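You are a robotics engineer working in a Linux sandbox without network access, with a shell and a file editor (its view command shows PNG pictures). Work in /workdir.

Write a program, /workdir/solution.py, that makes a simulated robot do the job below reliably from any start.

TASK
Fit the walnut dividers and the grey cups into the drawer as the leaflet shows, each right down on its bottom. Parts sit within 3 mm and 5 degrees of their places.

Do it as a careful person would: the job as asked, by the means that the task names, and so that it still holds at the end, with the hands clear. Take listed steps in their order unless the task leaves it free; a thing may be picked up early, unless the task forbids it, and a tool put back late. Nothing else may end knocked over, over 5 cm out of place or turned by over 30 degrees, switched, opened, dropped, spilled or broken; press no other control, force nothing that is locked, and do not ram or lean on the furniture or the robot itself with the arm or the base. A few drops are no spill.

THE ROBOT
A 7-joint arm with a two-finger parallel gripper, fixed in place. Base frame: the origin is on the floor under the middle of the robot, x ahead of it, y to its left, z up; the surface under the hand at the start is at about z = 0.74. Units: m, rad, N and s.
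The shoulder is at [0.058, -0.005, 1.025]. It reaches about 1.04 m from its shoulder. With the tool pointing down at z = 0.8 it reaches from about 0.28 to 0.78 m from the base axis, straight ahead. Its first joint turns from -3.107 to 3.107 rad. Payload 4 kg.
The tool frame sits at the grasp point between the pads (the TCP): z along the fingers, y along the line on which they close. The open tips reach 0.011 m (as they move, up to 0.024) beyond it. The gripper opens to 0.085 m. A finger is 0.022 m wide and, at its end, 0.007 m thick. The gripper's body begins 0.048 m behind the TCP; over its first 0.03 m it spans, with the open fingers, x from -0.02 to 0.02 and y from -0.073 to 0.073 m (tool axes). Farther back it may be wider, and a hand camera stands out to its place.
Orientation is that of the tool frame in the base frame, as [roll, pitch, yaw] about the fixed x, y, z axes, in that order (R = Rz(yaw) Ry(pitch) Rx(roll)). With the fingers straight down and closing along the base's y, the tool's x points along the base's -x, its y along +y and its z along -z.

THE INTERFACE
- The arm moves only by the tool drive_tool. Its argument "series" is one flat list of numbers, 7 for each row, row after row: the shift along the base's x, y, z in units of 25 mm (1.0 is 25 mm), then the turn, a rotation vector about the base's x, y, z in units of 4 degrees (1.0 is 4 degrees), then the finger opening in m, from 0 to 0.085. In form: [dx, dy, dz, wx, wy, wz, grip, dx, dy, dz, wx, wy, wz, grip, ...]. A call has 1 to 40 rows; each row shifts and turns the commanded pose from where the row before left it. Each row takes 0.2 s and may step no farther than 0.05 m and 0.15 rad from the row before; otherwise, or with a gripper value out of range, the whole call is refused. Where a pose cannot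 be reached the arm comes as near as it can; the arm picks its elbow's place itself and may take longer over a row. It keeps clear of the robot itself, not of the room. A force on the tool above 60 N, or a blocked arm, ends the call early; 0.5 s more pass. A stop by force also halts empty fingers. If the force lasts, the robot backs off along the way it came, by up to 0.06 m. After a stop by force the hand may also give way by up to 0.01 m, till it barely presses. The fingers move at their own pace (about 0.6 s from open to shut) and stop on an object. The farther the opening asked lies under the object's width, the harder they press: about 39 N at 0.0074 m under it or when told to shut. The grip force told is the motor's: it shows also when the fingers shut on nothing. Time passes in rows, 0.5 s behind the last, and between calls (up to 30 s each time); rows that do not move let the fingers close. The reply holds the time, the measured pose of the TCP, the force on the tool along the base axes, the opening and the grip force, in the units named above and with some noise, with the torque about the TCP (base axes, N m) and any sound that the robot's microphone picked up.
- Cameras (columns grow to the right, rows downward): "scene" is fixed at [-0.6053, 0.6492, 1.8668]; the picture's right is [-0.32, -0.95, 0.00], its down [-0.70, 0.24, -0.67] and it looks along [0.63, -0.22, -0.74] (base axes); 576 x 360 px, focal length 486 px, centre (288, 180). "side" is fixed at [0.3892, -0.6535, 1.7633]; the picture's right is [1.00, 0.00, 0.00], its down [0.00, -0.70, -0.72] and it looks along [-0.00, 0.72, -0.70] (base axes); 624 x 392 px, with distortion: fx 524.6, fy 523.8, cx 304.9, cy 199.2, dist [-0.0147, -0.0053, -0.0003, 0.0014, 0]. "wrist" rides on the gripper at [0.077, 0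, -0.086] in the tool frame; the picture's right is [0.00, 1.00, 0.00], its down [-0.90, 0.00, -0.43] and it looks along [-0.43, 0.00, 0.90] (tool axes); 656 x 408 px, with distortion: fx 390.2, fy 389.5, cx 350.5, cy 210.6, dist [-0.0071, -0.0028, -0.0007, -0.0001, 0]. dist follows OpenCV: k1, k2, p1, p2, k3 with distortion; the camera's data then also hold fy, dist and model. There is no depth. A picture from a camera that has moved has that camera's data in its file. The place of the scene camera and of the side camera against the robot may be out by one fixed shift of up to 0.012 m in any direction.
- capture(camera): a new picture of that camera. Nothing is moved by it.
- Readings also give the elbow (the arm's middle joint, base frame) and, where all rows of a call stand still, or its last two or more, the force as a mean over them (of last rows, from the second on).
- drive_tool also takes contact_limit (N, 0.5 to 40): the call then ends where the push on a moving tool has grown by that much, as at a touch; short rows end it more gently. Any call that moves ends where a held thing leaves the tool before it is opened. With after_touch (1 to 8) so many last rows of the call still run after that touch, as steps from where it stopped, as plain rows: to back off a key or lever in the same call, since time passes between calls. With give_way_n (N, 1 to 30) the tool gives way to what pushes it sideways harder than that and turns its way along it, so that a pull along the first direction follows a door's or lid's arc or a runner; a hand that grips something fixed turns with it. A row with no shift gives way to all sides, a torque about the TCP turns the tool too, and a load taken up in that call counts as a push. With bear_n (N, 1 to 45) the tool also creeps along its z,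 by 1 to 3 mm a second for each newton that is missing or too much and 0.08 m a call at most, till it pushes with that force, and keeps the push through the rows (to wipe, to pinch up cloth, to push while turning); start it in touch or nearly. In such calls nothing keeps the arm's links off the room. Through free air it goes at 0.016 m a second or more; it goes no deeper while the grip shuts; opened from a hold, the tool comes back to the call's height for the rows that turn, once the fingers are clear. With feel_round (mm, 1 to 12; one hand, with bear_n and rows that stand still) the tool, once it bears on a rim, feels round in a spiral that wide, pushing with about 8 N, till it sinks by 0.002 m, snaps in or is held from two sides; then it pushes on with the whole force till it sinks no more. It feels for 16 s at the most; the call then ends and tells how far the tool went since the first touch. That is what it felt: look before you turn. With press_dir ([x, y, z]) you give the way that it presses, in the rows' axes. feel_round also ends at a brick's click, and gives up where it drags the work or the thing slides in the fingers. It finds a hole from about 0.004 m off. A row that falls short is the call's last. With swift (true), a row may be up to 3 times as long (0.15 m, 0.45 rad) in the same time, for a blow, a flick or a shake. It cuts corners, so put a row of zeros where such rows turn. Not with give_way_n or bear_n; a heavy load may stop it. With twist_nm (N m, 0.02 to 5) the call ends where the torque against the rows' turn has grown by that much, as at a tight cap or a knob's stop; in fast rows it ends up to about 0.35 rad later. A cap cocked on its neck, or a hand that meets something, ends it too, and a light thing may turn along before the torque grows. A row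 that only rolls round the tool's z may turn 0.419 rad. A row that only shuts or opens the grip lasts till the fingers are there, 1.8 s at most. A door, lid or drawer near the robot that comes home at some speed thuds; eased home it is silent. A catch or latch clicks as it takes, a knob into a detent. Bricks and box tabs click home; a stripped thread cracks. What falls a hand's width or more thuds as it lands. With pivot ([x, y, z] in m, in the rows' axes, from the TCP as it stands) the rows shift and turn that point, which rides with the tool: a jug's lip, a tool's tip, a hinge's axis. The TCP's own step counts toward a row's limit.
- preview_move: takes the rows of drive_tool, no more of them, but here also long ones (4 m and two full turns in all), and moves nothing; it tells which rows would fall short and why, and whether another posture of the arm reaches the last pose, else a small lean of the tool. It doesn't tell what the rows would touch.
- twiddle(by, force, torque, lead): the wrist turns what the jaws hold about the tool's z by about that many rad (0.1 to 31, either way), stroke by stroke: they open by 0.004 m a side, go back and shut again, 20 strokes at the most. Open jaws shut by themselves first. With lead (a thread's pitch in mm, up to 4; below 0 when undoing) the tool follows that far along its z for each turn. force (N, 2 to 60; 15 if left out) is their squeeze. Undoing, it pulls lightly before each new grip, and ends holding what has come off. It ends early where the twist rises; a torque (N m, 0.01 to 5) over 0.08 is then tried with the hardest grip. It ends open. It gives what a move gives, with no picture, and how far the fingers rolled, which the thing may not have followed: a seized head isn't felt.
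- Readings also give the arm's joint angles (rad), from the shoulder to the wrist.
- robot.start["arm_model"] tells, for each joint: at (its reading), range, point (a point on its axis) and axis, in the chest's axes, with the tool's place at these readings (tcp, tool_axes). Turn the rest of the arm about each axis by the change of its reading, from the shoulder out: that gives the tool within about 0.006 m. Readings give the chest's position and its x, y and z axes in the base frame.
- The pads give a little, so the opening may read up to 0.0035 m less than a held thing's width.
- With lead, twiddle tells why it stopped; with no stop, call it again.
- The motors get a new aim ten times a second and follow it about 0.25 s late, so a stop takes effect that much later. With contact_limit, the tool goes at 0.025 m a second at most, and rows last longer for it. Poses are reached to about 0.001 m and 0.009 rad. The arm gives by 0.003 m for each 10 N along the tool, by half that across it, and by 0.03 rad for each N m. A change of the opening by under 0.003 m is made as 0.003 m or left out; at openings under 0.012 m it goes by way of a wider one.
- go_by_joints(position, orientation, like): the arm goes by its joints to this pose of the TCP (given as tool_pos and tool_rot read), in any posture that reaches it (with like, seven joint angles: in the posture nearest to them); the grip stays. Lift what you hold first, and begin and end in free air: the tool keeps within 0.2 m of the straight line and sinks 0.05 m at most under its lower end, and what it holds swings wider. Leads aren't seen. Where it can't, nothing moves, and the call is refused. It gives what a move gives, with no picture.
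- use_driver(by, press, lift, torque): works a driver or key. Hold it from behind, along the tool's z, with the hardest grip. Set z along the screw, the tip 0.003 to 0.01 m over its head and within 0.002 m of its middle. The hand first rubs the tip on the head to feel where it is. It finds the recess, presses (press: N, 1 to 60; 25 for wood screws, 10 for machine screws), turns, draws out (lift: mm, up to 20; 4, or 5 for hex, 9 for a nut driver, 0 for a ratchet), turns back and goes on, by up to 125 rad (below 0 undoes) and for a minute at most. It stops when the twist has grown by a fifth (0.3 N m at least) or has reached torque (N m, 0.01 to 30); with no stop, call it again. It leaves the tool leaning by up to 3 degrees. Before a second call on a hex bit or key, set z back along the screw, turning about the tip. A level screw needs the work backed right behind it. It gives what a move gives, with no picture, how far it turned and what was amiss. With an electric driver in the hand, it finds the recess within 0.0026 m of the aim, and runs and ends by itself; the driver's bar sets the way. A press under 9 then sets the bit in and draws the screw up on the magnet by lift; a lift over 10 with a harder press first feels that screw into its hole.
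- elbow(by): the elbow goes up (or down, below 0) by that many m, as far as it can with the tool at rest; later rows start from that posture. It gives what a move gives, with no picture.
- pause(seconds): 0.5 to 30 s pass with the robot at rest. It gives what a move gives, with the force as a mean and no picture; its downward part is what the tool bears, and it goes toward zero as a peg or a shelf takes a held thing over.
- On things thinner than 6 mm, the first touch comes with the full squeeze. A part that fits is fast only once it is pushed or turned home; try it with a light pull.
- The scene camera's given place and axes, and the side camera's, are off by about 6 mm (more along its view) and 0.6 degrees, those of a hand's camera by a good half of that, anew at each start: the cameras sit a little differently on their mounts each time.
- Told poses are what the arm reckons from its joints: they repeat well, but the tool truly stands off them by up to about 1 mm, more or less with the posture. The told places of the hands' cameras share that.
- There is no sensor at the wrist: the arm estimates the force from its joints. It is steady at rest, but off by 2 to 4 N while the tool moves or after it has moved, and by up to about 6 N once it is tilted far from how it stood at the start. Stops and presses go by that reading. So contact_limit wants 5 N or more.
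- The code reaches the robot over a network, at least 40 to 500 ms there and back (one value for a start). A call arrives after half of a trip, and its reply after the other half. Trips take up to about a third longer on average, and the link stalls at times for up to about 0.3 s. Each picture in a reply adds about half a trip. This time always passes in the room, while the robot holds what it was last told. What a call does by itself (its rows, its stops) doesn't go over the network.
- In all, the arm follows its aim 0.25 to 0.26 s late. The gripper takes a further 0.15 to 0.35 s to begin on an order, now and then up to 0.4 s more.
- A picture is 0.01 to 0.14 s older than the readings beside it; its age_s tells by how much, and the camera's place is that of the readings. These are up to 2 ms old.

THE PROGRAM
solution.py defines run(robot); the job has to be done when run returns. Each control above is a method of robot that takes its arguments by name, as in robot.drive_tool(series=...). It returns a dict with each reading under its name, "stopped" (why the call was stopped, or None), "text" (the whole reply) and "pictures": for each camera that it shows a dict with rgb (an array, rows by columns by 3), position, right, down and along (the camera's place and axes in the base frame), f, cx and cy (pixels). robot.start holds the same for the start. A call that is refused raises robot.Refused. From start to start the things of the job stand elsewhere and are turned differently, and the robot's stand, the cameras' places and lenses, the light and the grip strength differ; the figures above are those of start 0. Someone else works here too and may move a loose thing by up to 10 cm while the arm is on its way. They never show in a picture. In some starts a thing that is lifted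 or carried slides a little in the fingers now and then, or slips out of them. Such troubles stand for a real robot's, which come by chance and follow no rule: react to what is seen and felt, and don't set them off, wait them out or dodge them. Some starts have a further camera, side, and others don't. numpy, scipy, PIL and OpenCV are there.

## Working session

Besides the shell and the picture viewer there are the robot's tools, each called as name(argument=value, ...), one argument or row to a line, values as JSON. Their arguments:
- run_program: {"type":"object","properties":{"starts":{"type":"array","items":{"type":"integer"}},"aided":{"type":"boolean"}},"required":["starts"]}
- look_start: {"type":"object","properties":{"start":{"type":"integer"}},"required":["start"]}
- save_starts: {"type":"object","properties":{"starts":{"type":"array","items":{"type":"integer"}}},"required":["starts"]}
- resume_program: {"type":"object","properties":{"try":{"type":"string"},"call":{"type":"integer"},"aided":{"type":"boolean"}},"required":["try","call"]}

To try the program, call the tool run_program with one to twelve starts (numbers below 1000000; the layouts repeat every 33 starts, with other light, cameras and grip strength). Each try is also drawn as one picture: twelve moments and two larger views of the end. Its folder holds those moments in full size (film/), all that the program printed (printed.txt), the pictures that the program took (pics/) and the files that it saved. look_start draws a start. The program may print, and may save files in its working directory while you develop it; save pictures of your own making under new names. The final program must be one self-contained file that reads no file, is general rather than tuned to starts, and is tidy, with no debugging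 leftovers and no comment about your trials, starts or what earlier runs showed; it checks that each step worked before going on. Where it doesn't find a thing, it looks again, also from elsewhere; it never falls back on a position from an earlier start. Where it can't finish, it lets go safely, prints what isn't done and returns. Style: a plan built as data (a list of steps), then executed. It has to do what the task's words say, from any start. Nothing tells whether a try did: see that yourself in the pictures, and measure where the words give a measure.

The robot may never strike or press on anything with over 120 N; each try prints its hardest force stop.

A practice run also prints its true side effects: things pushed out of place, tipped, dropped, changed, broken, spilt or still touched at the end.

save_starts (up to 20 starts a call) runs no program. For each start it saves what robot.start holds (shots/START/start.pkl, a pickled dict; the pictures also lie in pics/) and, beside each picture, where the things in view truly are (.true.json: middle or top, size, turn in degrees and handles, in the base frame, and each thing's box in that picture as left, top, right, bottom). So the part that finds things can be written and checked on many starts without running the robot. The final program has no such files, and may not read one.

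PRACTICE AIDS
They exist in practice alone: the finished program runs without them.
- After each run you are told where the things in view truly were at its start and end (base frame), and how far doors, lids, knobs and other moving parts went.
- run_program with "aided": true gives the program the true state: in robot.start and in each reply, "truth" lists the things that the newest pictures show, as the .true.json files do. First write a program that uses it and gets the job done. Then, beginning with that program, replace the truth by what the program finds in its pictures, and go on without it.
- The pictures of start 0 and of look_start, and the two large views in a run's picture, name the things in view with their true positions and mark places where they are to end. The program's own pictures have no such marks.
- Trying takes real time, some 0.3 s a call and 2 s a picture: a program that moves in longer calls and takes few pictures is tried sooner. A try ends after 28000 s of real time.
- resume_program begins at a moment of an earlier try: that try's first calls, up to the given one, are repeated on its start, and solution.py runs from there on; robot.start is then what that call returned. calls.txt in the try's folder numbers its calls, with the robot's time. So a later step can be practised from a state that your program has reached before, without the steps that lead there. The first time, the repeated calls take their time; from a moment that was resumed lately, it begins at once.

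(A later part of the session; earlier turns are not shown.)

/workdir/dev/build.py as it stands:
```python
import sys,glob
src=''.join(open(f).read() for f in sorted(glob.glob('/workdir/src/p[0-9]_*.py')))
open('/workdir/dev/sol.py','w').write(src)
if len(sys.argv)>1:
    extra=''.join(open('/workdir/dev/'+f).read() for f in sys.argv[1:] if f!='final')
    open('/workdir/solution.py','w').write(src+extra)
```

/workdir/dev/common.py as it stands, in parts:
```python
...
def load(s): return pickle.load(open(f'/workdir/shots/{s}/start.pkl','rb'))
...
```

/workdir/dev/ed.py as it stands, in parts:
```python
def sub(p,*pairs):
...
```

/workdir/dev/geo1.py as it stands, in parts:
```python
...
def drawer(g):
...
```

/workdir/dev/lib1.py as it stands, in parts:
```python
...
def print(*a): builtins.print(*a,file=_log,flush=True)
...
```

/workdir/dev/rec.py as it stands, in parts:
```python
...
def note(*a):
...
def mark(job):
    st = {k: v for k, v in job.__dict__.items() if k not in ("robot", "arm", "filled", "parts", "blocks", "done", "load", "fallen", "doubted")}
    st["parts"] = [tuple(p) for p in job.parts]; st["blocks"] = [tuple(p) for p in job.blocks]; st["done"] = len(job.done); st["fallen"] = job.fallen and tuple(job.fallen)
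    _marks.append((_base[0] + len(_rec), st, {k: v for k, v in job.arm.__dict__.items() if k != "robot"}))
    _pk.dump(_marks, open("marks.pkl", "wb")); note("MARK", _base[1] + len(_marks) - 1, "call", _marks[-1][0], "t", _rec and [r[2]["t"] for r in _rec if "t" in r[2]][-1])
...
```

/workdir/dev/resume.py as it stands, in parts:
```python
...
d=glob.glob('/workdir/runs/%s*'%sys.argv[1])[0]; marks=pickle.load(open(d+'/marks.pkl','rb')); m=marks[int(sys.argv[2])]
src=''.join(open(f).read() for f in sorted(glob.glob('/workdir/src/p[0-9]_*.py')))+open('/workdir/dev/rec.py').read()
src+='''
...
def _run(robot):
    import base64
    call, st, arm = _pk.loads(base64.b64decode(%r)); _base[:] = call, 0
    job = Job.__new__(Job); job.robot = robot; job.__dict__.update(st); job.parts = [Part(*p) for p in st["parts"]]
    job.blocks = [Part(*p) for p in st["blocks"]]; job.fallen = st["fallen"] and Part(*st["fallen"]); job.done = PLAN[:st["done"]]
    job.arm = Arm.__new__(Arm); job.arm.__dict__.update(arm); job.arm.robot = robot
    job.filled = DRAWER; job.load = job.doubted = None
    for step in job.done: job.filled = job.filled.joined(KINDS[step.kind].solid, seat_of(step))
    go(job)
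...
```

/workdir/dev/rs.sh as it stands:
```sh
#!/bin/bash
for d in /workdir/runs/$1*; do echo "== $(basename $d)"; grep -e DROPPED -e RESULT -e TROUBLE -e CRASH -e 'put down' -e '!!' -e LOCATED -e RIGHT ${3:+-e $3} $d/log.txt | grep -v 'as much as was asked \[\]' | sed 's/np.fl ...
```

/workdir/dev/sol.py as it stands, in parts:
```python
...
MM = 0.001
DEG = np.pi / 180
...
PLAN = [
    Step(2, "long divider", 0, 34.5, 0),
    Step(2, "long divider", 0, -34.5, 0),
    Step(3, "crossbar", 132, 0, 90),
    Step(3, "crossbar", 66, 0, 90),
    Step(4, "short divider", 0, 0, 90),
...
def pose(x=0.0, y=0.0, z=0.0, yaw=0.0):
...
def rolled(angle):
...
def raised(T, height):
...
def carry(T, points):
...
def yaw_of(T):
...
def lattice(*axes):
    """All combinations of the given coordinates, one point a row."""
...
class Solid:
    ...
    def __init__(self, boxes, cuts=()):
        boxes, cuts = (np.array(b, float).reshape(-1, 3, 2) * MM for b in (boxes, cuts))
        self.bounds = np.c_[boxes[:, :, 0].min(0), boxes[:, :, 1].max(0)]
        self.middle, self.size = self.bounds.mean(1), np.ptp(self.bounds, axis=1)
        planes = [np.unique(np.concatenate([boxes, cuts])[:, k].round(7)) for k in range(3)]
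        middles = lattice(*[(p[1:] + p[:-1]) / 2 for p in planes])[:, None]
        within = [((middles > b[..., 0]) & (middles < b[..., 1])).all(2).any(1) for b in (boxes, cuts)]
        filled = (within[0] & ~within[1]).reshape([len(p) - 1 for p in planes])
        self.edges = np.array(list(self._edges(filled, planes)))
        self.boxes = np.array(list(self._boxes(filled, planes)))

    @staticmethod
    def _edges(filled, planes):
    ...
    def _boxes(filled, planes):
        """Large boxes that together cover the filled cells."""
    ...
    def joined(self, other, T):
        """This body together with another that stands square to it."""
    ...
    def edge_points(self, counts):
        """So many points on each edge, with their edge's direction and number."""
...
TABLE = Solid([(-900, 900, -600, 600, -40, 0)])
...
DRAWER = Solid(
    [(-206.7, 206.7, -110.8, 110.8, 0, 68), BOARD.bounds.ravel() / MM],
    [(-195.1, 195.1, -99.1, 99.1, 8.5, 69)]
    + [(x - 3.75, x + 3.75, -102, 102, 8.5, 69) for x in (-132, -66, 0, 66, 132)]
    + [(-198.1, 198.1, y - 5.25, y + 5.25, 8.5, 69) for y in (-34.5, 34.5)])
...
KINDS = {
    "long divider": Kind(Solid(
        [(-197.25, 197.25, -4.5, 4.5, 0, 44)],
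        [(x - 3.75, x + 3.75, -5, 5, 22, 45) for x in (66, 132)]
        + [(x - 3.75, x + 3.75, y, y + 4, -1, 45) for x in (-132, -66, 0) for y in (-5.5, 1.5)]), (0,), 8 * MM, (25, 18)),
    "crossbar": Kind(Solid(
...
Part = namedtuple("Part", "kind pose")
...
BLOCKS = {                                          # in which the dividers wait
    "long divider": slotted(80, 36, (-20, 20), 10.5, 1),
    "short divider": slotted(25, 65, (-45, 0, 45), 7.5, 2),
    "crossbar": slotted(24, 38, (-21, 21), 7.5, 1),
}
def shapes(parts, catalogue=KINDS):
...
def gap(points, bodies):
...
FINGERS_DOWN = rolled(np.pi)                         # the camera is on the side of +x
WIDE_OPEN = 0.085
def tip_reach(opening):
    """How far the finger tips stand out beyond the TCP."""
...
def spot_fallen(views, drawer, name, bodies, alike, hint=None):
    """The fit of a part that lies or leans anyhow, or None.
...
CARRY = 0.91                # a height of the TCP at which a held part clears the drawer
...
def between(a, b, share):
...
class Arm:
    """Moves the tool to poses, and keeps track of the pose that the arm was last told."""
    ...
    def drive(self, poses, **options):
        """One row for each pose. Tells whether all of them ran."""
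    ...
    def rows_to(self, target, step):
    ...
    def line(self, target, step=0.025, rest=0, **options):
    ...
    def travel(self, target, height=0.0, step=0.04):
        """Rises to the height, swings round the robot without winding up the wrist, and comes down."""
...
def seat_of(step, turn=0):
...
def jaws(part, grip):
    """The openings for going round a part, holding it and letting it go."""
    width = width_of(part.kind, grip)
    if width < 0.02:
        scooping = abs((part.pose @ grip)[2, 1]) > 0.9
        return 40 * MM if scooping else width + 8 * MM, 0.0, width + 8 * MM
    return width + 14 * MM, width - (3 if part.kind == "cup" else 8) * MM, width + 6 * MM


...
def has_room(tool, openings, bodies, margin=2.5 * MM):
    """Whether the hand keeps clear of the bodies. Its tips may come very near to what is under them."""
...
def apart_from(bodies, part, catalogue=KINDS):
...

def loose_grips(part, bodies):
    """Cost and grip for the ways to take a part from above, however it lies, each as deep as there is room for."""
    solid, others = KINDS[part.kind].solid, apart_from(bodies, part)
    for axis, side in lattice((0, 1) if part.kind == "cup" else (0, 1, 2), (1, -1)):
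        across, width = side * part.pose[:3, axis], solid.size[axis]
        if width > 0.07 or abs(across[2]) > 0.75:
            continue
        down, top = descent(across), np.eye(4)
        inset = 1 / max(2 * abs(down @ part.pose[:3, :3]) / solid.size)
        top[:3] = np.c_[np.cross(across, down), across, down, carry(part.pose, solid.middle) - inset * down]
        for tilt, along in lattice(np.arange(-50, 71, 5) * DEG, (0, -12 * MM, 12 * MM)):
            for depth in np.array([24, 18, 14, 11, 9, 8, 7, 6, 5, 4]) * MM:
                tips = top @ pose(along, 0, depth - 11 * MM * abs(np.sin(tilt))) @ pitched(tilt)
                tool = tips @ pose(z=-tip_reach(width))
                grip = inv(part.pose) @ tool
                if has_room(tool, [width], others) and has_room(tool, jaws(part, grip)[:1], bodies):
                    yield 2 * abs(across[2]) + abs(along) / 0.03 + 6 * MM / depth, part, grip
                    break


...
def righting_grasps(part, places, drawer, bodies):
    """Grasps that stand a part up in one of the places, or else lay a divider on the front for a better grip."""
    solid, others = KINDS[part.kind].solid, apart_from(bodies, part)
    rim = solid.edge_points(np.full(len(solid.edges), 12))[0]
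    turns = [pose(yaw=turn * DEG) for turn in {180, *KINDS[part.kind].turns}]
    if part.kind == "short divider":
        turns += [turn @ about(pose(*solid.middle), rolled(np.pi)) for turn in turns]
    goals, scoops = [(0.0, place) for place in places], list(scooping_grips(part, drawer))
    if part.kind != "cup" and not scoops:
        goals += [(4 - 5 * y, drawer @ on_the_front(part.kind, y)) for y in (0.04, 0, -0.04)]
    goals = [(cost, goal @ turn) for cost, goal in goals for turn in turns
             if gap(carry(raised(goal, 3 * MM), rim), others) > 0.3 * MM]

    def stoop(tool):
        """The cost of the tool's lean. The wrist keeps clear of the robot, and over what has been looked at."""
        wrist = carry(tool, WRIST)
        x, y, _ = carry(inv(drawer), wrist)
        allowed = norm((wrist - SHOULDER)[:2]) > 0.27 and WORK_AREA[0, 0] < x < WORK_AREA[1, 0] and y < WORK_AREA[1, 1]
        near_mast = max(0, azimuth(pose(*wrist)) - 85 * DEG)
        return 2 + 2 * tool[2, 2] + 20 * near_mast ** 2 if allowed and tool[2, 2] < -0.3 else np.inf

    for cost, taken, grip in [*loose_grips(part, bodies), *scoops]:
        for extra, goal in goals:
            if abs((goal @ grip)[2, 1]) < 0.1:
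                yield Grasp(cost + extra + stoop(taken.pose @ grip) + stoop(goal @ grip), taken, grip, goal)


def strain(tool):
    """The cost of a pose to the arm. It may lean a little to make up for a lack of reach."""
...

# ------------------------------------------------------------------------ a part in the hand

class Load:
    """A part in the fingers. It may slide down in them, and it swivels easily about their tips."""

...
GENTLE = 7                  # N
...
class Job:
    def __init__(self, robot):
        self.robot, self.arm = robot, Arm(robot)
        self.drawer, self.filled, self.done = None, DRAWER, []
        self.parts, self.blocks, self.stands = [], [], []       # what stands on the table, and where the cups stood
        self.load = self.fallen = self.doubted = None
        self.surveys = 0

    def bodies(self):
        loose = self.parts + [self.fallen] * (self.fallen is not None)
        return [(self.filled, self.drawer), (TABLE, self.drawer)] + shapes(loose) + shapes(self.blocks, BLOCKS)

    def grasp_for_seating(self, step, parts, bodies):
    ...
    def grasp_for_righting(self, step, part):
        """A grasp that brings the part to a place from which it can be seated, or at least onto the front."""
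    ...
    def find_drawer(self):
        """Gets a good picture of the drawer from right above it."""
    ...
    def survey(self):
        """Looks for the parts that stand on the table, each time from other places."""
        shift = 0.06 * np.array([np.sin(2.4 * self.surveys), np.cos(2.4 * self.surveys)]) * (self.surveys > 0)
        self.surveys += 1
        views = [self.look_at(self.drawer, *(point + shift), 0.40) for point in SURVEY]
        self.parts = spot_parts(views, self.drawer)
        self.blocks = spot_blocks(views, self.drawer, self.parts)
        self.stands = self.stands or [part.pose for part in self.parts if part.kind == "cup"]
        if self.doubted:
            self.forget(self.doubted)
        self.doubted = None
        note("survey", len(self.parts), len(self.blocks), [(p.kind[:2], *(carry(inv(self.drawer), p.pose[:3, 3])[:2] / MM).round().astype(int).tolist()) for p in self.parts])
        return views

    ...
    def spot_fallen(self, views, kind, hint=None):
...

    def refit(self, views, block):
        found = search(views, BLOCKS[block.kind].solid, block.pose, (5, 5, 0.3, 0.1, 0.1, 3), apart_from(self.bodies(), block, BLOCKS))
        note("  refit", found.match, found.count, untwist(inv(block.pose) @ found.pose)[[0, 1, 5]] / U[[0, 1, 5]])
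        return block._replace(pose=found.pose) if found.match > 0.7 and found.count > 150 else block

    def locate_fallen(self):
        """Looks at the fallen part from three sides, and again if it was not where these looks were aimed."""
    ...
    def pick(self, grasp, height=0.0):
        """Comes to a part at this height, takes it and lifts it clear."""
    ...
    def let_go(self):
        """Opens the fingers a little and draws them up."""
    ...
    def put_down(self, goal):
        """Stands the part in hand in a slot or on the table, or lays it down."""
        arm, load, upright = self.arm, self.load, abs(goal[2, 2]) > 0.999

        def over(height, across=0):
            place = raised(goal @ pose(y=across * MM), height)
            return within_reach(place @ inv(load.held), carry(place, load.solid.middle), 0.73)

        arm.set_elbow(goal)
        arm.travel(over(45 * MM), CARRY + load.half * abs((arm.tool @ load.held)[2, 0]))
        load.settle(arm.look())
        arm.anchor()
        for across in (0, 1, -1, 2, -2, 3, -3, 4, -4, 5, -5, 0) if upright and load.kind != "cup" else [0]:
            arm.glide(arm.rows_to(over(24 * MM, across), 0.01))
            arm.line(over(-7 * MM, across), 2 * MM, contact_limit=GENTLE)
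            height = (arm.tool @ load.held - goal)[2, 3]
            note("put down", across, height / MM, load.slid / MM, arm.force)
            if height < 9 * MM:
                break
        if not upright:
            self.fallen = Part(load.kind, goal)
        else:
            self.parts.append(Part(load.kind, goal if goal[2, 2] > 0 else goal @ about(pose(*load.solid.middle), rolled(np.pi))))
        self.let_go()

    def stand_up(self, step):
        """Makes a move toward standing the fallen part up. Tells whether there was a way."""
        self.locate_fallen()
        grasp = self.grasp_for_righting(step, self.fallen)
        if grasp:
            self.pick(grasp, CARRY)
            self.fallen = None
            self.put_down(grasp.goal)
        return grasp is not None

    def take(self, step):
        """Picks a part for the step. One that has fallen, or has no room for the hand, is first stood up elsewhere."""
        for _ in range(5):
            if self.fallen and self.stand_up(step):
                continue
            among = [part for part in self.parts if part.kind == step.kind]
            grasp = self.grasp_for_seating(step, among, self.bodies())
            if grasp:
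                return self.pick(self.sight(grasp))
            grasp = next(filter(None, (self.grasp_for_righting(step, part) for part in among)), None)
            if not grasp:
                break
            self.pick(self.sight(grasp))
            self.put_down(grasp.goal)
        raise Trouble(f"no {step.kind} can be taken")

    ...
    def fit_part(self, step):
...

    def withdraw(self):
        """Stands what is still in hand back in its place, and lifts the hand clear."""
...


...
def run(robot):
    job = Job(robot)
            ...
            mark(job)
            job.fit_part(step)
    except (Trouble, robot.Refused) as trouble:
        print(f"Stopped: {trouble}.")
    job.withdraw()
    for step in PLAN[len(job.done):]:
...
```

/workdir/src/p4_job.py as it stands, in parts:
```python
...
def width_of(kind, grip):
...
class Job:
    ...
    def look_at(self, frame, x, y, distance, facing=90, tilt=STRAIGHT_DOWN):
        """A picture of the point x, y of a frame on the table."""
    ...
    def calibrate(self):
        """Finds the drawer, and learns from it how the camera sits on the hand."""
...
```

resume_program(
  try="029_start37",
  call=274,
  aided=true,
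)

```text
start 37: the program ran to its end; ended at 654 s after 17 calls; force stops 0; side effects: none; picture: runs/030_start37/film.png
truly, at the start (base frame, m): long divider middle [0.601, 0.073, 0.77], turned -95.0 degrees; long divider middle [0.641, 0.07, 0.77], turned -95.0 degrees; notched crossbar middle [0.475, 0.348, 0.77], turned -96.0 degrees; notched crossbar middle [0.47, 0.307, 0.77], turned -96.0 degrees; short divider middle [0.381, -0.248, 0.77], turned -98.0 degrees; short divider middle [0.374, -0.293, 0.77], turned -98.0 degrees; short divider middle [0.368, -0.337, 0.77], turned -98.0 degrees; short divider middle [0.534, -0.247, 0.77], turned -125.0 degrees; short divider middle [0.508, -0.283, 0.77], turned -125.0 degrees; short divider middle [0.481, -0.32, 0.77], turned -125.0 degrees; square cup middle [0.29, 0.34, 0.769], turned 12.0 degrees; square cup middle [0.475, 0.419, 0.769], turned 97.0 degrees; square cup middle [0.683, 0.335, 0.769], turned 71.0 degrees; wide slotted block middle [0.508, -0.283, 0.751], turned -125.0 degrees; wide slotted block middle [0.374, -0.293, 0.751], turned -98.0 degrees; grooved drawer middle [0.415, 0.045, 0.786], turned -90.0 degrees
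truly, at the end (base frame, m): long divider middle [0.585, 0.056, 0.744], turned -88.0 degrees; long divider middle [0.669, 0.071, 0.77], turned -89.0 degrees; notched crossbar middle [0.475, 0.349, 0.77], turned -96.0 degrees; notched crossbar middle [0.469, 0.308, 0.77], turned -96.0 degrees; short divider middle [0.38, -0.25, 0.77], turned 81.0 degrees; short divider middle [0.374, -0.295, 0.77], turned -99.0 degrees; short divider middle [0.368, -0.339, 0.77], turned -99.0 degrees; short divider middle [0.534, -0.247, 0.77], turned -125.0 degrees; short divider middle [0.508, -0.283, 0.77], turned -125.0 degrees; short divider middle [0.481, -0.32, 0.77], turned -125.0 degrees; square cup middle [0.271, 0.334, 0.769], turned 4.0 degrees; square cup middle [0.475, 0.419, 0.769], turned 97.0 degrees; square cup middle [0.683, 0.335, 0.769], turned 71.0 degrees; grooved drawer middle [0.415, 0.045, 0.786], turned -90.0 degrees; long slotted block middle [0.649, 0.071, 0.751], turned 1.0 degrees; drawer leaflet middle [0.795, -0.014, 0.873], turned -93.0 degrees
```

```bash
cd /workdir/runs; cut -c1-260 030_start37/log.txt | sed 's/  */ /g'
```

```text
#8 p3 fallen long divider 0.81 840 [301.74] [ -0.91 141.45 3.64 -90.27 -0.89 0.7 ]
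#8 p3 LOCATED long divider 0.81 TRUE long d=[-0.7 -0.4 0.6] tilt 90/90 z [0. 9.]
#8 p3 refit 0.91 711 [ 0.03 -0.23 0.08]
#8 p3 refit 0.83 63 [ 0.32 0.13 -0.57]
#8 p3 refit 0.89 97 [ 0.28 0. -0.4 ]
#8 p3 refit 0.93 129 [-0.74 0.12 0.16]
#10 p4 T over [ -0.88 141.19 62.7 ] [-1.7 1.4 1. ] [('long d', [-2.0, 142.0, 4.0], 90, -89.0), ('long d', [-16.0, 227.0, 30.0], 0, -94.0), ('long s', [-17.0, 207.0, 11.0], 0, -4.0)]
#11 p4 !! drive_tool stopped in row 12: the force on the tool changed by as much as was asked []
#11 p4 T touch [ -0.98 141.69 32. ] [0.5 2.1 1.4] [('long d', [-2.0, 142.0, 4.0], 90, -89.0), ('long d', [-16.0, 227.0, 30.0], 0, -94.0), ('long s', [-17.0, 207.0, 11.0], 0, -4.0)]
#12 p4 T drag 20 [ -1.2 161.19 31.9 ] [-5.9 0.6 13.8] [('long d', [-2.0, 159.0, 4.0], 90, -89.0), ('long d', [-17.0, 237.0, 30.0], 0, -90.0), ('long s', [-17.0, 217.0, 11.0], 0, 1.0)]
#13 p4 T drag 20 [ -1.41 180.59 31.7 ] [-6.5 1.8 11.3] [('long d', [-2.0, 176.0, 4.0], 90, -89.0), ('long d', [-17.0, 254.0, 30.0], 0, -89.0), ('long s', [-17.0, 234.0, 11.0], 0, 1.0)]
#14 p4 T drag -10 [ -1.41 176.29 32. ] [3.2 1.3 8.8] [('long d', [-2.0, 173.0, 4.0], 90, -88.0), ('long d', [-17.0, 254.0, 30.0], 0, -89.0), ('long s', [-17.0, 234.0, 11.0], 0, 1.0)]
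#15 p4 T up [ -0.9 171.79 76.3 ] [-0.2 1.3 0.9] [('long d', [-2.0, 170.0, 4.0], 90, -88.0), ('long d', [-17.0, 254.0, 30.0], 0, -89.0), ('long s', [-17.0, 234.0, 11.0], 0, 1.0)]
#17 p5 real 44.57 cpu 8.97
```

```bash
cd /workdir/dev; cat > e5.py <<'E'
from ed import *
sub('p1',
('''        self.boxes = np.array(list(self._boxes(filled, planes)))
''','''        self.boxes = np.array(list(self._boxes(filled, planes)))
        self.rim = self.edge_points(np.full(len(self.edges), 8))[0]
'''))
sub('p4',
('''    return width + 14 * MM, width - (3 if part.kind == "cup" else 8) * MM, width + 6 * MM
''','''    return tuple(width + np.array((14, -3, 6) if part.kind == "cup" else (10, -8, 6)) * MM)
'''),
('def loose_grips(part, bodies):','def loose_grips(part, bodies, tilts=range(-50, 71, 5)):'),
('lattice(np.arange(-50, 71, 5) * DEG, (0, -12 * MM, 12 * MM))','lattice(tilts, (0, -12, 12)) * (DEG, MM)'),
('''    rim = solid.edge_points(np.full(len(solid.edges), 12))[0]
''',''),
('carry(raised(goal, 3 * MM), rim)','carry(raised(goal, 3 * MM), solid.rim)'),
('''

# ------------------------------------------------------------------------ a part in the hand
''','''

def fingertips_on(spot, yaw, shifts, bodies):
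    """The pose of the shut hand on a spot, turned so that it has room to make these shifts, or None."""
    tools = [pose(*spot, yaw + turn * DEG) @ FINGERS_DOWN @ pose(z=-tip_reach(0)) for turn in (0, 90, 180, 270)]
    return next((tool for tool in sorted(tools, key=strain) if all(
        strain(T) < np.inf and has_room(T, [0], bodies) for T in (pose(*shift) @ tool for shift in shifts))), None)


def choose_drag(part, bodies, blocks):
    """The tool's pose and its shifts that draw a divider to where the fingers have room round it, or None.

    An empty block in the way is shoved ahead by the divider, which then comes back a little.
    """
    solid, middle = KINDS[part.kind].solid, carry(part.pose, KINDS[part.kind].solid.middle)
    firm, rim = apart_from(bodies, part), carry(raised(part.pose, 3 * MM), solid.rim)
    level = rim[:, 2].min() - 3 * MM + solid.size[1] / 2
    flat = pose(*middle[:2], level, yaw_of(part.pose)) @ rolled(np.pi / 2) @ pose(*-solid.middle)

    def shove(block, T, way):
        points = carry(raised(T, 2 * MM), solid.rim)
        return next(s for s in np.arange(0, 1, 4 * MM) if gap(points - s * way, [block]) > 0)

    options = []
    for turn in np.arange(0, 360, 22.5) * DEG:
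        way = pose(yaw=yaw_of(flat) + turn)[:3, 0]
        for distance in np.arange(8, 130, 8) * MM:
            if gap(rim + distance * way, firm) < 0.3 * MM:
                break
            for beyond in (0, 20 * MM):
                shoves = [shove(block, pose(*(distance + beyond) * way) @ flat, way) for block in blocks]
                options.append((distance + beyond + 4 * sum(shoves), way, distance, beyond, shoves))
    for _, way, distance, beyond, shoves in sorted(options, key=lambda option: option[0])[:300]:
        after = firm + [(block, pose(*s * way) @ T) for (block, T), s in zip(blocks, shoves)]
        moved = part._replace(pose=pose(*(distance - 3 * MM) * way) @ flat)
        if any(strain(moved.pose @ grip) < np.inf for _, _, grip in loose_grips(moved, after, [0])):
            shifts = [0 * way, (distance + beyond + 5 * MM) * way] + [(distance - 2 * MM) * way] * (beyond > 0)
            tool = fingertips_on(middle + (0, 0, solid.size[1] / 2), yaw_of(flat), shifts, firm)
            if tool is not None and has_room(tool, [0], blocks):
                return tool, shifts
    return None


# ------------------------------------------------------------------------ a part in the hand
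'''),
('''        self.parts, self.blocks, self.stands = [], [], []       # what stands on the table, and where the cups stood
''','''        self.parts, self.blocks = [], []                # what stands on the table
        self.stands, self.first_blocks = [], []         # where the cups and the blocks stood at first
'''),
('''    def bodies(self):
        loose = self.parts + [self.fallen] * (self.fallen is not None)
        return [(self.filled, self.drawer), (TABLE, self.drawer)] + shapes(loose) + shapes(self.blocks, BLOCKS)
''','''    def bodies(self, blocks=True):
        loose = self.parts + [self.fallen] * (self.fallen is not None)
        return [(self.filled, self.drawer), (TABLE, self.drawer)] + shapes(loose) + shapes(self.blocks * blocks, BLOCKS)
'''),
('''        if self.doubted:
''','''        self.first_blocks = self.first_blocks or self.blocks
        if self.doubted:
'''))
between('p4','    def stand_up(self, step):','    def take(self','''    def drag(self, tool, shifts):
        """Presses the shut fingers on a flat thing and draws it over the table."""
        arm = self.arm
        arm.grip = 0.0
        arm.travel(raised(tool, 35 * MM), CARRY)
        if not arm.line(raised(tool, -6 * MM), 3 * MM, contact_limit=GENTLE):
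            for step in np.diff(shifts, axis=0):
                arm.drive([arm.aim] * 2 + arm.rows_to(pose(*step) @ arm.aim, 3 * MM), bear_n=10)
                arm.aim = raised(arm.aim, arm.tool[2, 3] - arm.aim[2, 3])
        arm.line(raised(arm.aim, 0.06), 0.01)

    def stand_up(self, step):
        """Makes a move toward standing the fallen part up. Tells whether there was a way."""
        self.locate_fallen()
        grasp = self.grasp_for_righting(step, self.fallen)
        if grasp:
            self.pick(grasp, CARRY)
            self.fallen = None
            self.put_down(grasp.goal)
            return True
        drag = step.kind != "cup" and choose_drag(self.fallen, self.bodies(blocks=False), shapes(self.blocks, BLOCKS))
        note("DRAG", drag and (carry(inv(self.drawer), drag[0][:3, 3]) / MM, (np.array(drag[1]) @ self.drawer[:3, :3])[1:, :2].ravel() / MM))
        if drag:
            self.drag(*drag)
            self.take_stock(step.kind)
        return bool(drag)

''')
sub('p4',
('''        self.let_go()
        self.arm.grip, self.fallen = WIDE_OPEN, None
        views = [self.find_drawer()[0]] + self.survey()
        if sum(one.kind == kind for one in self.parts + self.done) < sum(step.kind == kind for step in PLAN):
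            self.spot_fallen(views, kind)
''','''        self.let_go()
        self.take_stock(kind)
'''),
('''    def refit(self, views, block):''','''    def take_stock(self, kind):
        """Looks where everything is now, and for a fallen part if one of this kind is missing."""
        self.arm.grip, self.fallen = WIDE_OPEN, None
        views = [self.find_drawer()[0]] + self.survey()
        if sum(one.kind == kind for one in self.parts + self.done) < sum(step.kind == kind for step in PLAN):
            self.spot_fallen(views, kind)

    def refit(self, views, block):'''),
('''    def withdraw(self):''','''    def tidy(self):
        """Draws back the blocks that were shoved aside."""
        for block in self.blocks:
            shift = min((first.pose[:3, 3] - block.pose[:3, 3] for first in self.first_blocks), key=norm)
            if 0.03 < norm(shift) < 0.09:
                shifts = [0 * shift, shift]
                tool = fingertips_on(carry(block.pose, [0, 0, 22 * MM]), yaw_of(block.pose), shifts, self.bodies(blocks=False))
                note("TIDY", block.kind, shift / MM, tool is not None)
                if tool is not None:
                    self.drag(tool, shifts)

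    def withdraw(self):'''),
('''            job.fit_part(step)
''','''            job.fit_part(step)
        job.tidy()
'''))
sub('/workdir/dev/rec.py',('"blocks", "done",','"blocks", "first_blocks", "done",'),('st["done"] =','st["first_blocks"] = [tuple(p) for p in job.first_blocks]; st["done"] ='))
sub('/workdir/dev/resume.py',('    job.arm = Arm.__new__','    job.first_blocks = [Part(*p) for p in st.get("first_blocks", st["blocks"])]\n    job.arm = Arm.__new__'),('    job.withdraw()','    job.tidy(); job.withdraw()'))
sub('/workdir/dev/rs.sh',('-e RIGHT','-e RIGHT -e DRAG -e TIDY'))
E
python3 e5.py && python3 build.py && cat > t30.py <<'E'
from common import *
import sol,sys,time
from sol import *
sol.note=lambda *a: print('   ',*a)
def restore(run,i):
    d=glob.glob('/workdir/runs/%s*'%run)[0]; call,st,arm=pickle.load(open(d+'/marks.pkl','rb'))[i]
    job=Job.__new__(Job); job.__dict__.update(st); job.parts=[Part(*p) for p in st['parts']]; job.blocks=[Part(*p) for p in st['blocks']]; job.fallen=st['fallen'] and Part(*st['fallen']); job.done=PLAN[:st['done']]; job.filled=DRAWER
    for s in job.done: job.filled=job.filled.joined(KINDS[s.kind].solid,seat_of(s))
    return job
if __name__=='__main__':
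  for run in ('029_start33','029_start37'):
    job=restore(run,-1)
    for k in range(2):
        t=time.time(); drag=choose_drag(job.fallen,job.bodies(False),shapes(job.blocks,BLOCKS))
        print(run,drag and (carry(inv(job.drawer),drag[0][:3,3])/MM,(np.array(drag[1])@job.drawer[:3,:3])[1:,:2].ravel()/MM),time.time()-t)
        job.parts=[p for p in job.parts if p.kind!='long divider']
E
python3 t30.py
```

```text
029_start33 None 24.508671045303345
029_start33 (array([  2.18, 157.74,  42.58]), array([30.1 , 38.67, 13.51, 17.36])) 10.993061065673828
029_start37 None 22.27543807029724
029_start37 (array([ -0.73, 142.54,  34.9 ]), array([23.87, 60.46, 13.96, 35.34])) 14.57374382019043
```

```bash
cd /workdir/dev; sed -i 's/for beyond in (0, 20 \* MM)/for beyond in (0, 15 * MM)/' ../src/p4_job.py; cat > xl2.py <<'E'

def go(job):
    for step in PLAN[len(job.done):2]:
        mark(job); job.fit_part(step)
    job.tidy(); job.arm.grip = WIDE_OPEN; job.look_at(job.drawer, 0, 0.1, 0.45)
E
python3 resume.py 029_start37 -1 xl2.py
```

```text
try 029_start37 call 274
```

resume_program(
  try="029_start37",
  call=274,
  aided=true,
)

```text
start 37: the program ran to its end; ended at 1283 s after 244 calls; force stops 0; side effects: none; picture: runs/031_start37/film.png
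truly, at the start (base frame, m): long divider middle [0.601, 0.073, 0.77], turned -95.0 degrees; long divider middle [0.641, 0.07, 0.77], turned -95.0 degrees; notched crossbar middle [0.475, 0.348, 0.77], turned -96.0 degrees; notched crossbar middle [0.47, 0.307, 0.77], turned -96.0 degrees; short divider middle [0.381, -0.248, 0.77], turned -98.0 degrees; short divider middle [0.374, -0.293, 0.77], turned -98.0 degrees; short divider middle [0.368, -0.337, 0.77], turned -98.0 degrees; short divider middle [0.534, -0.247, 0.77], turned -125.0 degrees; short divider middle [0.508, -0.283, 0.77], turned -125.0 degrees; short divider middle [0.481, -0.32, 0.77], turned -125.0 degrees; square cup middle [0.29, 0.34, 0.769], turned 12.0 degrees; square cup middle [0.475, 0.419, 0.769], turned 97.0 degrees; square cup middle [0.683, 0.335, 0.769], turned 71.0 degrees; wide slotted block middle [0.508, -0.283, 0.751], turned -125.0 degrees; wide slotted block middle [0.374, -0.293, 0.751], turned -98.0 degrees; grooved drawer middle [0.415, 0.045, 0.786], turned -90.0 degrees
truly, at the end (base frame, m): long divider middle [0.38, 0.055, 0.771], turned -90.0 degrees; long divider middle [0.45, 0.055, 0.771], turned -90.0 degrees; notched crossbar middle [0.475, 0.349, 0.77], turned -96.0 degrees; notched crossbar middle [0.469, 0.308, 0.77], turned -96.0 degrees; short divider middle [0.38, -0.25, 0.77], turned 81.0 degrees; short divider middle [0.374, -0.295, 0.77], turned -99.0 degrees; short divider middle [0.368, -0.339, 0.77], turned -99.0 degrees; short divider middle [0.534, -0.247, 0.77], turned -125.0 degrees; short divider middle [0.508, -0.283, 0.77], turned -125.0 degrees; short divider middle [0.481, -0.32, 0.77], turned -125.0 degrees; square cup middle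 [0.271, 0.334, 0.769], turned 4.0 degrees; square cup middle [0.475, 0.419, 0.769], turned 97.0 degrees; square cup middle [0.683, 0.335, 0.769], turned 71.0 degrees; grooved drawer middle [0.415, 0.045, 0.786], turned -90.0 degrees; long slotted block middle [0.625, 0.071, 0.751], turned 1.0 degrees; drawer leaflet middle [0.796, -0.014, 0.873], turned -93.0 degrees
```

```bash
cd /workdir/dev; ./rs.sh 031 170 shut
```

```text
== 031_start37
#8 p3 LOCATED long 0.85 TRUE long d=[-0.9 -0.5 0.7] tilt 90/91 z [0. 9.]
#8 p3 RIGHT 2 None
#8 p3 DRAG None
#15 p5 shut 8.8 [-0.16 0.8 0.45 0.02 0.15 0.04] [-0.8 1.6 2.2] 23.2
#38 p10 LOCATED long 0.84 TRUE long d=[-1.1 -0.5 0.6] tilt 90/89 z [0. 9.]
#38 p10 RIGHT 2 None
#38 p10 DRAG (([-0.3 , 142.2 , 32.06]), ([22.11, 55.78, 14. , 35.33]))
#75 p23 LOCATED long 0.84 TRUE long d=[-0.7 -0.2 0.8] tilt 90/90 z [0. 9.]
#75 p23 RIGHT 2 None
#75 p23 DRAG (([13.27, 179.63, 32.35]), ([-10.16, -8.11]))
#109 p36 LOCATED long 0.82 TRUE long d=[-0.8 -0.8 0.9] tilt 90/90 z [0. 9.]
#109 p36 RIGHT 2 ((4.83), (44.00), ([-0.02, -0.09, -1.]), ([0.09, 0. , -1.]), ([232.7, 40. , 96.5]))
#112 p36 shut 43.9 [1.31 0.23 -0.41 -0.1 0.03 0.17] [-0.6 -1.6 0.6] 23.8
#116 p36 !! drive_tool stopped in row 13: the held thing left the tool []
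#116 p36 TROUBLE the arm was stopped on its way: stopped in row 13: the held thing left the tool; the commanded pose 
#152 p49 LOCATED long 0.87 TRUE long d=[0.9 -0.5 0.7] tilt 90/90 z [68. 77.]
#152 p49 RIGHT 2 None
#152 p49 DRAG (([173.49, 74.28, 100.05]), ([-10.8 , 7.24]))
#184 p62 LOCATED long 0.91 TRUE long d=[0.4 0.1 0.8] tilt 90/92 z [68. 77.]
#184 p62 RIGHT 2 ((4.56), (44.0), ([0.25, -0.09, -0.97]), ([0.26, -0. , -0.97]), ([232.7, 40. , 96.5]))
#187 p62 shut 43.9 [-0.14 -0.08 -0.29 0.08 0.19 0.] [0.7 -0.2 2.3] 23.8
#193 p63 put down 0 -0.95 0.0 [-1.5 1.2 2.2]
#201 p66 LOCATED long 0.88 TRUE long d=[0.9 -0.8 0.5] tilt 90/91 z [92. 101.]
#201 p66 RIGHT 2 ((1.27), (9.00), ([-0. , -0.93, -0.36]), ([0., 0., -1.]), ([-9.82, 232.18, 7.64]))
#204 p66 shut 9.1 [-0.39 -0.61 0.36 -0.29 -0.11 -0.19] [-2.7 0.7 3.] 24.3
#212 p67 put down 0 -3.5 5.63 [-1.2 0.3 6.6]
#225 p69 shut 8.8 [0.35 -0.27 -0.28 -0.04 0.21 0.05] [-0.5 0.7 1.3] 23.9
#238 p71 TIDY long [-46.41 7.01 0.29] True
```

```bash
cd /workdir/dev; sed -i 's/for beyond in (0, 15 \* MM)/for beyond in (0, 17 * MM)/; s/\[(distance - 2 \* MM) \* way\]/[(distance - 4 * MM) * way]/' ../src/p4_job.py
cat > xdrop.py <<'E'


# ---- practice: let parts fall, to have fallen parts to work on
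class Dropper:
    def __init__(s, job): s.job, s.real, s.row, s.n = job, job.arm.robot, None, 0
    def __getattr__(s, n): return getattr(s.real, n)
    def drive_tool(s, series, **k):
        job = s.job
        if job.load is None or s.row is None or not job.load.grasp.goal[2, 2] > 0.99 or k: return s.real.drive_tool(series=series, **k)
        rows = np.array(series).reshape(-1, 7)
        if s.n >= 8: s.row = min(s.row, s.n + len(rows) - 3)
        for i in range(len(rows)):
            s.n += 1
            if s.n >= s.row: rows[i, 6] = width_of(job.load.kind, job.load.grasp.grip) + 0.008
            if s.n >= s.row + 3: rows = rows[:i + 1]; break
        rep = s.real.drive_tool(series=rows.ravel().tolist(), **k)
        if s.n >= s.row:
            note("DROPPED", job.load.kind, s.row); s.row = None
            job.load = None; rep = {**rep, "stopped": "practice drop"}
        return rep

_stock = Job.take_stock
def _marked(job, kind): _stock(job, kind); mark(job)
Job.take_stock = _marked

def _run(robot):
    job = Job(robot); job.calibrate(); job.survey(); job.arm.robot = dropper = Dropper(job)
    rng = np.random.default_rng(int(robot.start["pictures"]["wrist"]["f"] * 1e3) % 9973)
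    chosen = [rng.integers(0, 2), rng.integers(2, 4), rng.integers(4, 7), rng.integers(7, 10), rng.integers(10, 13)]
    for n, step in enumerate(PLAN):
        if n in chosen: dropper.row, dropper.n = int(rng.integers(9, 13)), 0
        mark(job)
        try: job.fit_part(step)
        except Trouble as t:
            note("GAVE UP", step.kind); job.withdraw(); job.fallen = None
            if n < 2: break
            job.done.append(step)
    job.tidy(); job.withdraw()
E
cat > ds.py <<'E'
# one line for each loss in the runs
import sys,glob,re
for d in sorted(glob.glob('/workdir/runs/%s*'%sys.argv[1])):
    print('==',d.split('/')[-1]); line=None; m=-1; last=None
    for l in open(d+'/log.txt'):
        l=re.sub(r'np.float64|array|[()\[\],]',' ',l); w=l.split(); t=w[2:]
        if not t: continue
        add=None
        if t[0]=='MARK': m+=1
        elif t[0]=='DROPPED' or 'left the tool' in l and t[0]=='!!':
            if line: print('  ',line)
            line=''; add='%s m%d %s'%(w[0],m,'drop '+t[1] if t[0]=='DROPPED' else 'SLIP')
        elif t[0]=='fallen': last=[round(float(x)) for x in t[-6:-3]]
        elif t[0]=='LOCATED':
            i=[k for k,x in enumerate(t) if x.startswith('d=')]
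            e=max(abs(float(x)) for x in t[i[0]+1:i[0]+4]) if i else -1
            add='L%s(%s e%.0f %s)'%(t[t.index('TRUE')-1] if i else t[-1],','.join(map(str,last)),e,t[i[0]+5] if i else '')
        elif t[0]=='RIGHT': add='none' if t[2]=='None' else 'w%.0f:%.0f/%.0f%s'%(float(t[3]),*[__import__('math').degrees(__import__('math').acos(min(1,-float(x)))) for x in (t[6],t[9])],'F' if float(t[12])>80 else '')
        elif t[0]=='DRAG': add='nodrag' if t[1]=='None' else 'drag(%.0f,%.0f)'%(float(t[4]),float(t[5]))
        elif t[:2]==['put','down']: add='p%s=%.0f'%(t[2],float(t[3]))
        elif t[0]=='TROUBLE' and 'practice' not in l and 'left the tool' not in l: add='[%s %s]'%(w[0],' '.join(t[1:])[:60])
        elif t[0] in('GAVE','CRASH','TIDY'): add=' '.join(t)[:200]
        elif t[0]=='!!' and 'as was asked' not in l and 'heard' not in l: add='!!'+' '.join(t[2:])[:50]
        if add: line=(line or '')+' '+add
    if line: print('  ',line[:int(sys.argv[2]) if len(sys.argv)>2 else 600])
E
python3 build.py rec.py xdrop.py; python3 ds.py 031; cp -r ../src ../src_031
```

```text
== 031_start37
    L0.85(-1,141,3 e1 90/91) none nodrag L0.84(0,142,4 e1 90/89) none drag(22,56) L0.84(13,180,4 e1 90/90) none drag(-10,-8) L0.82(5,174,3 e1 90/90) w44:0/0F
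    #116 m1 SLIP L0.87(173,74,72 e1 90/90) none drag(-11,7) L0.91(164,83,72 e1 90/92) w44:14/14F p0=-1 L0.88(211,40,95 e1 90/91) w9:69/0 p0=-4 TIDY long divider -46.41 7.01 0.29 True
```

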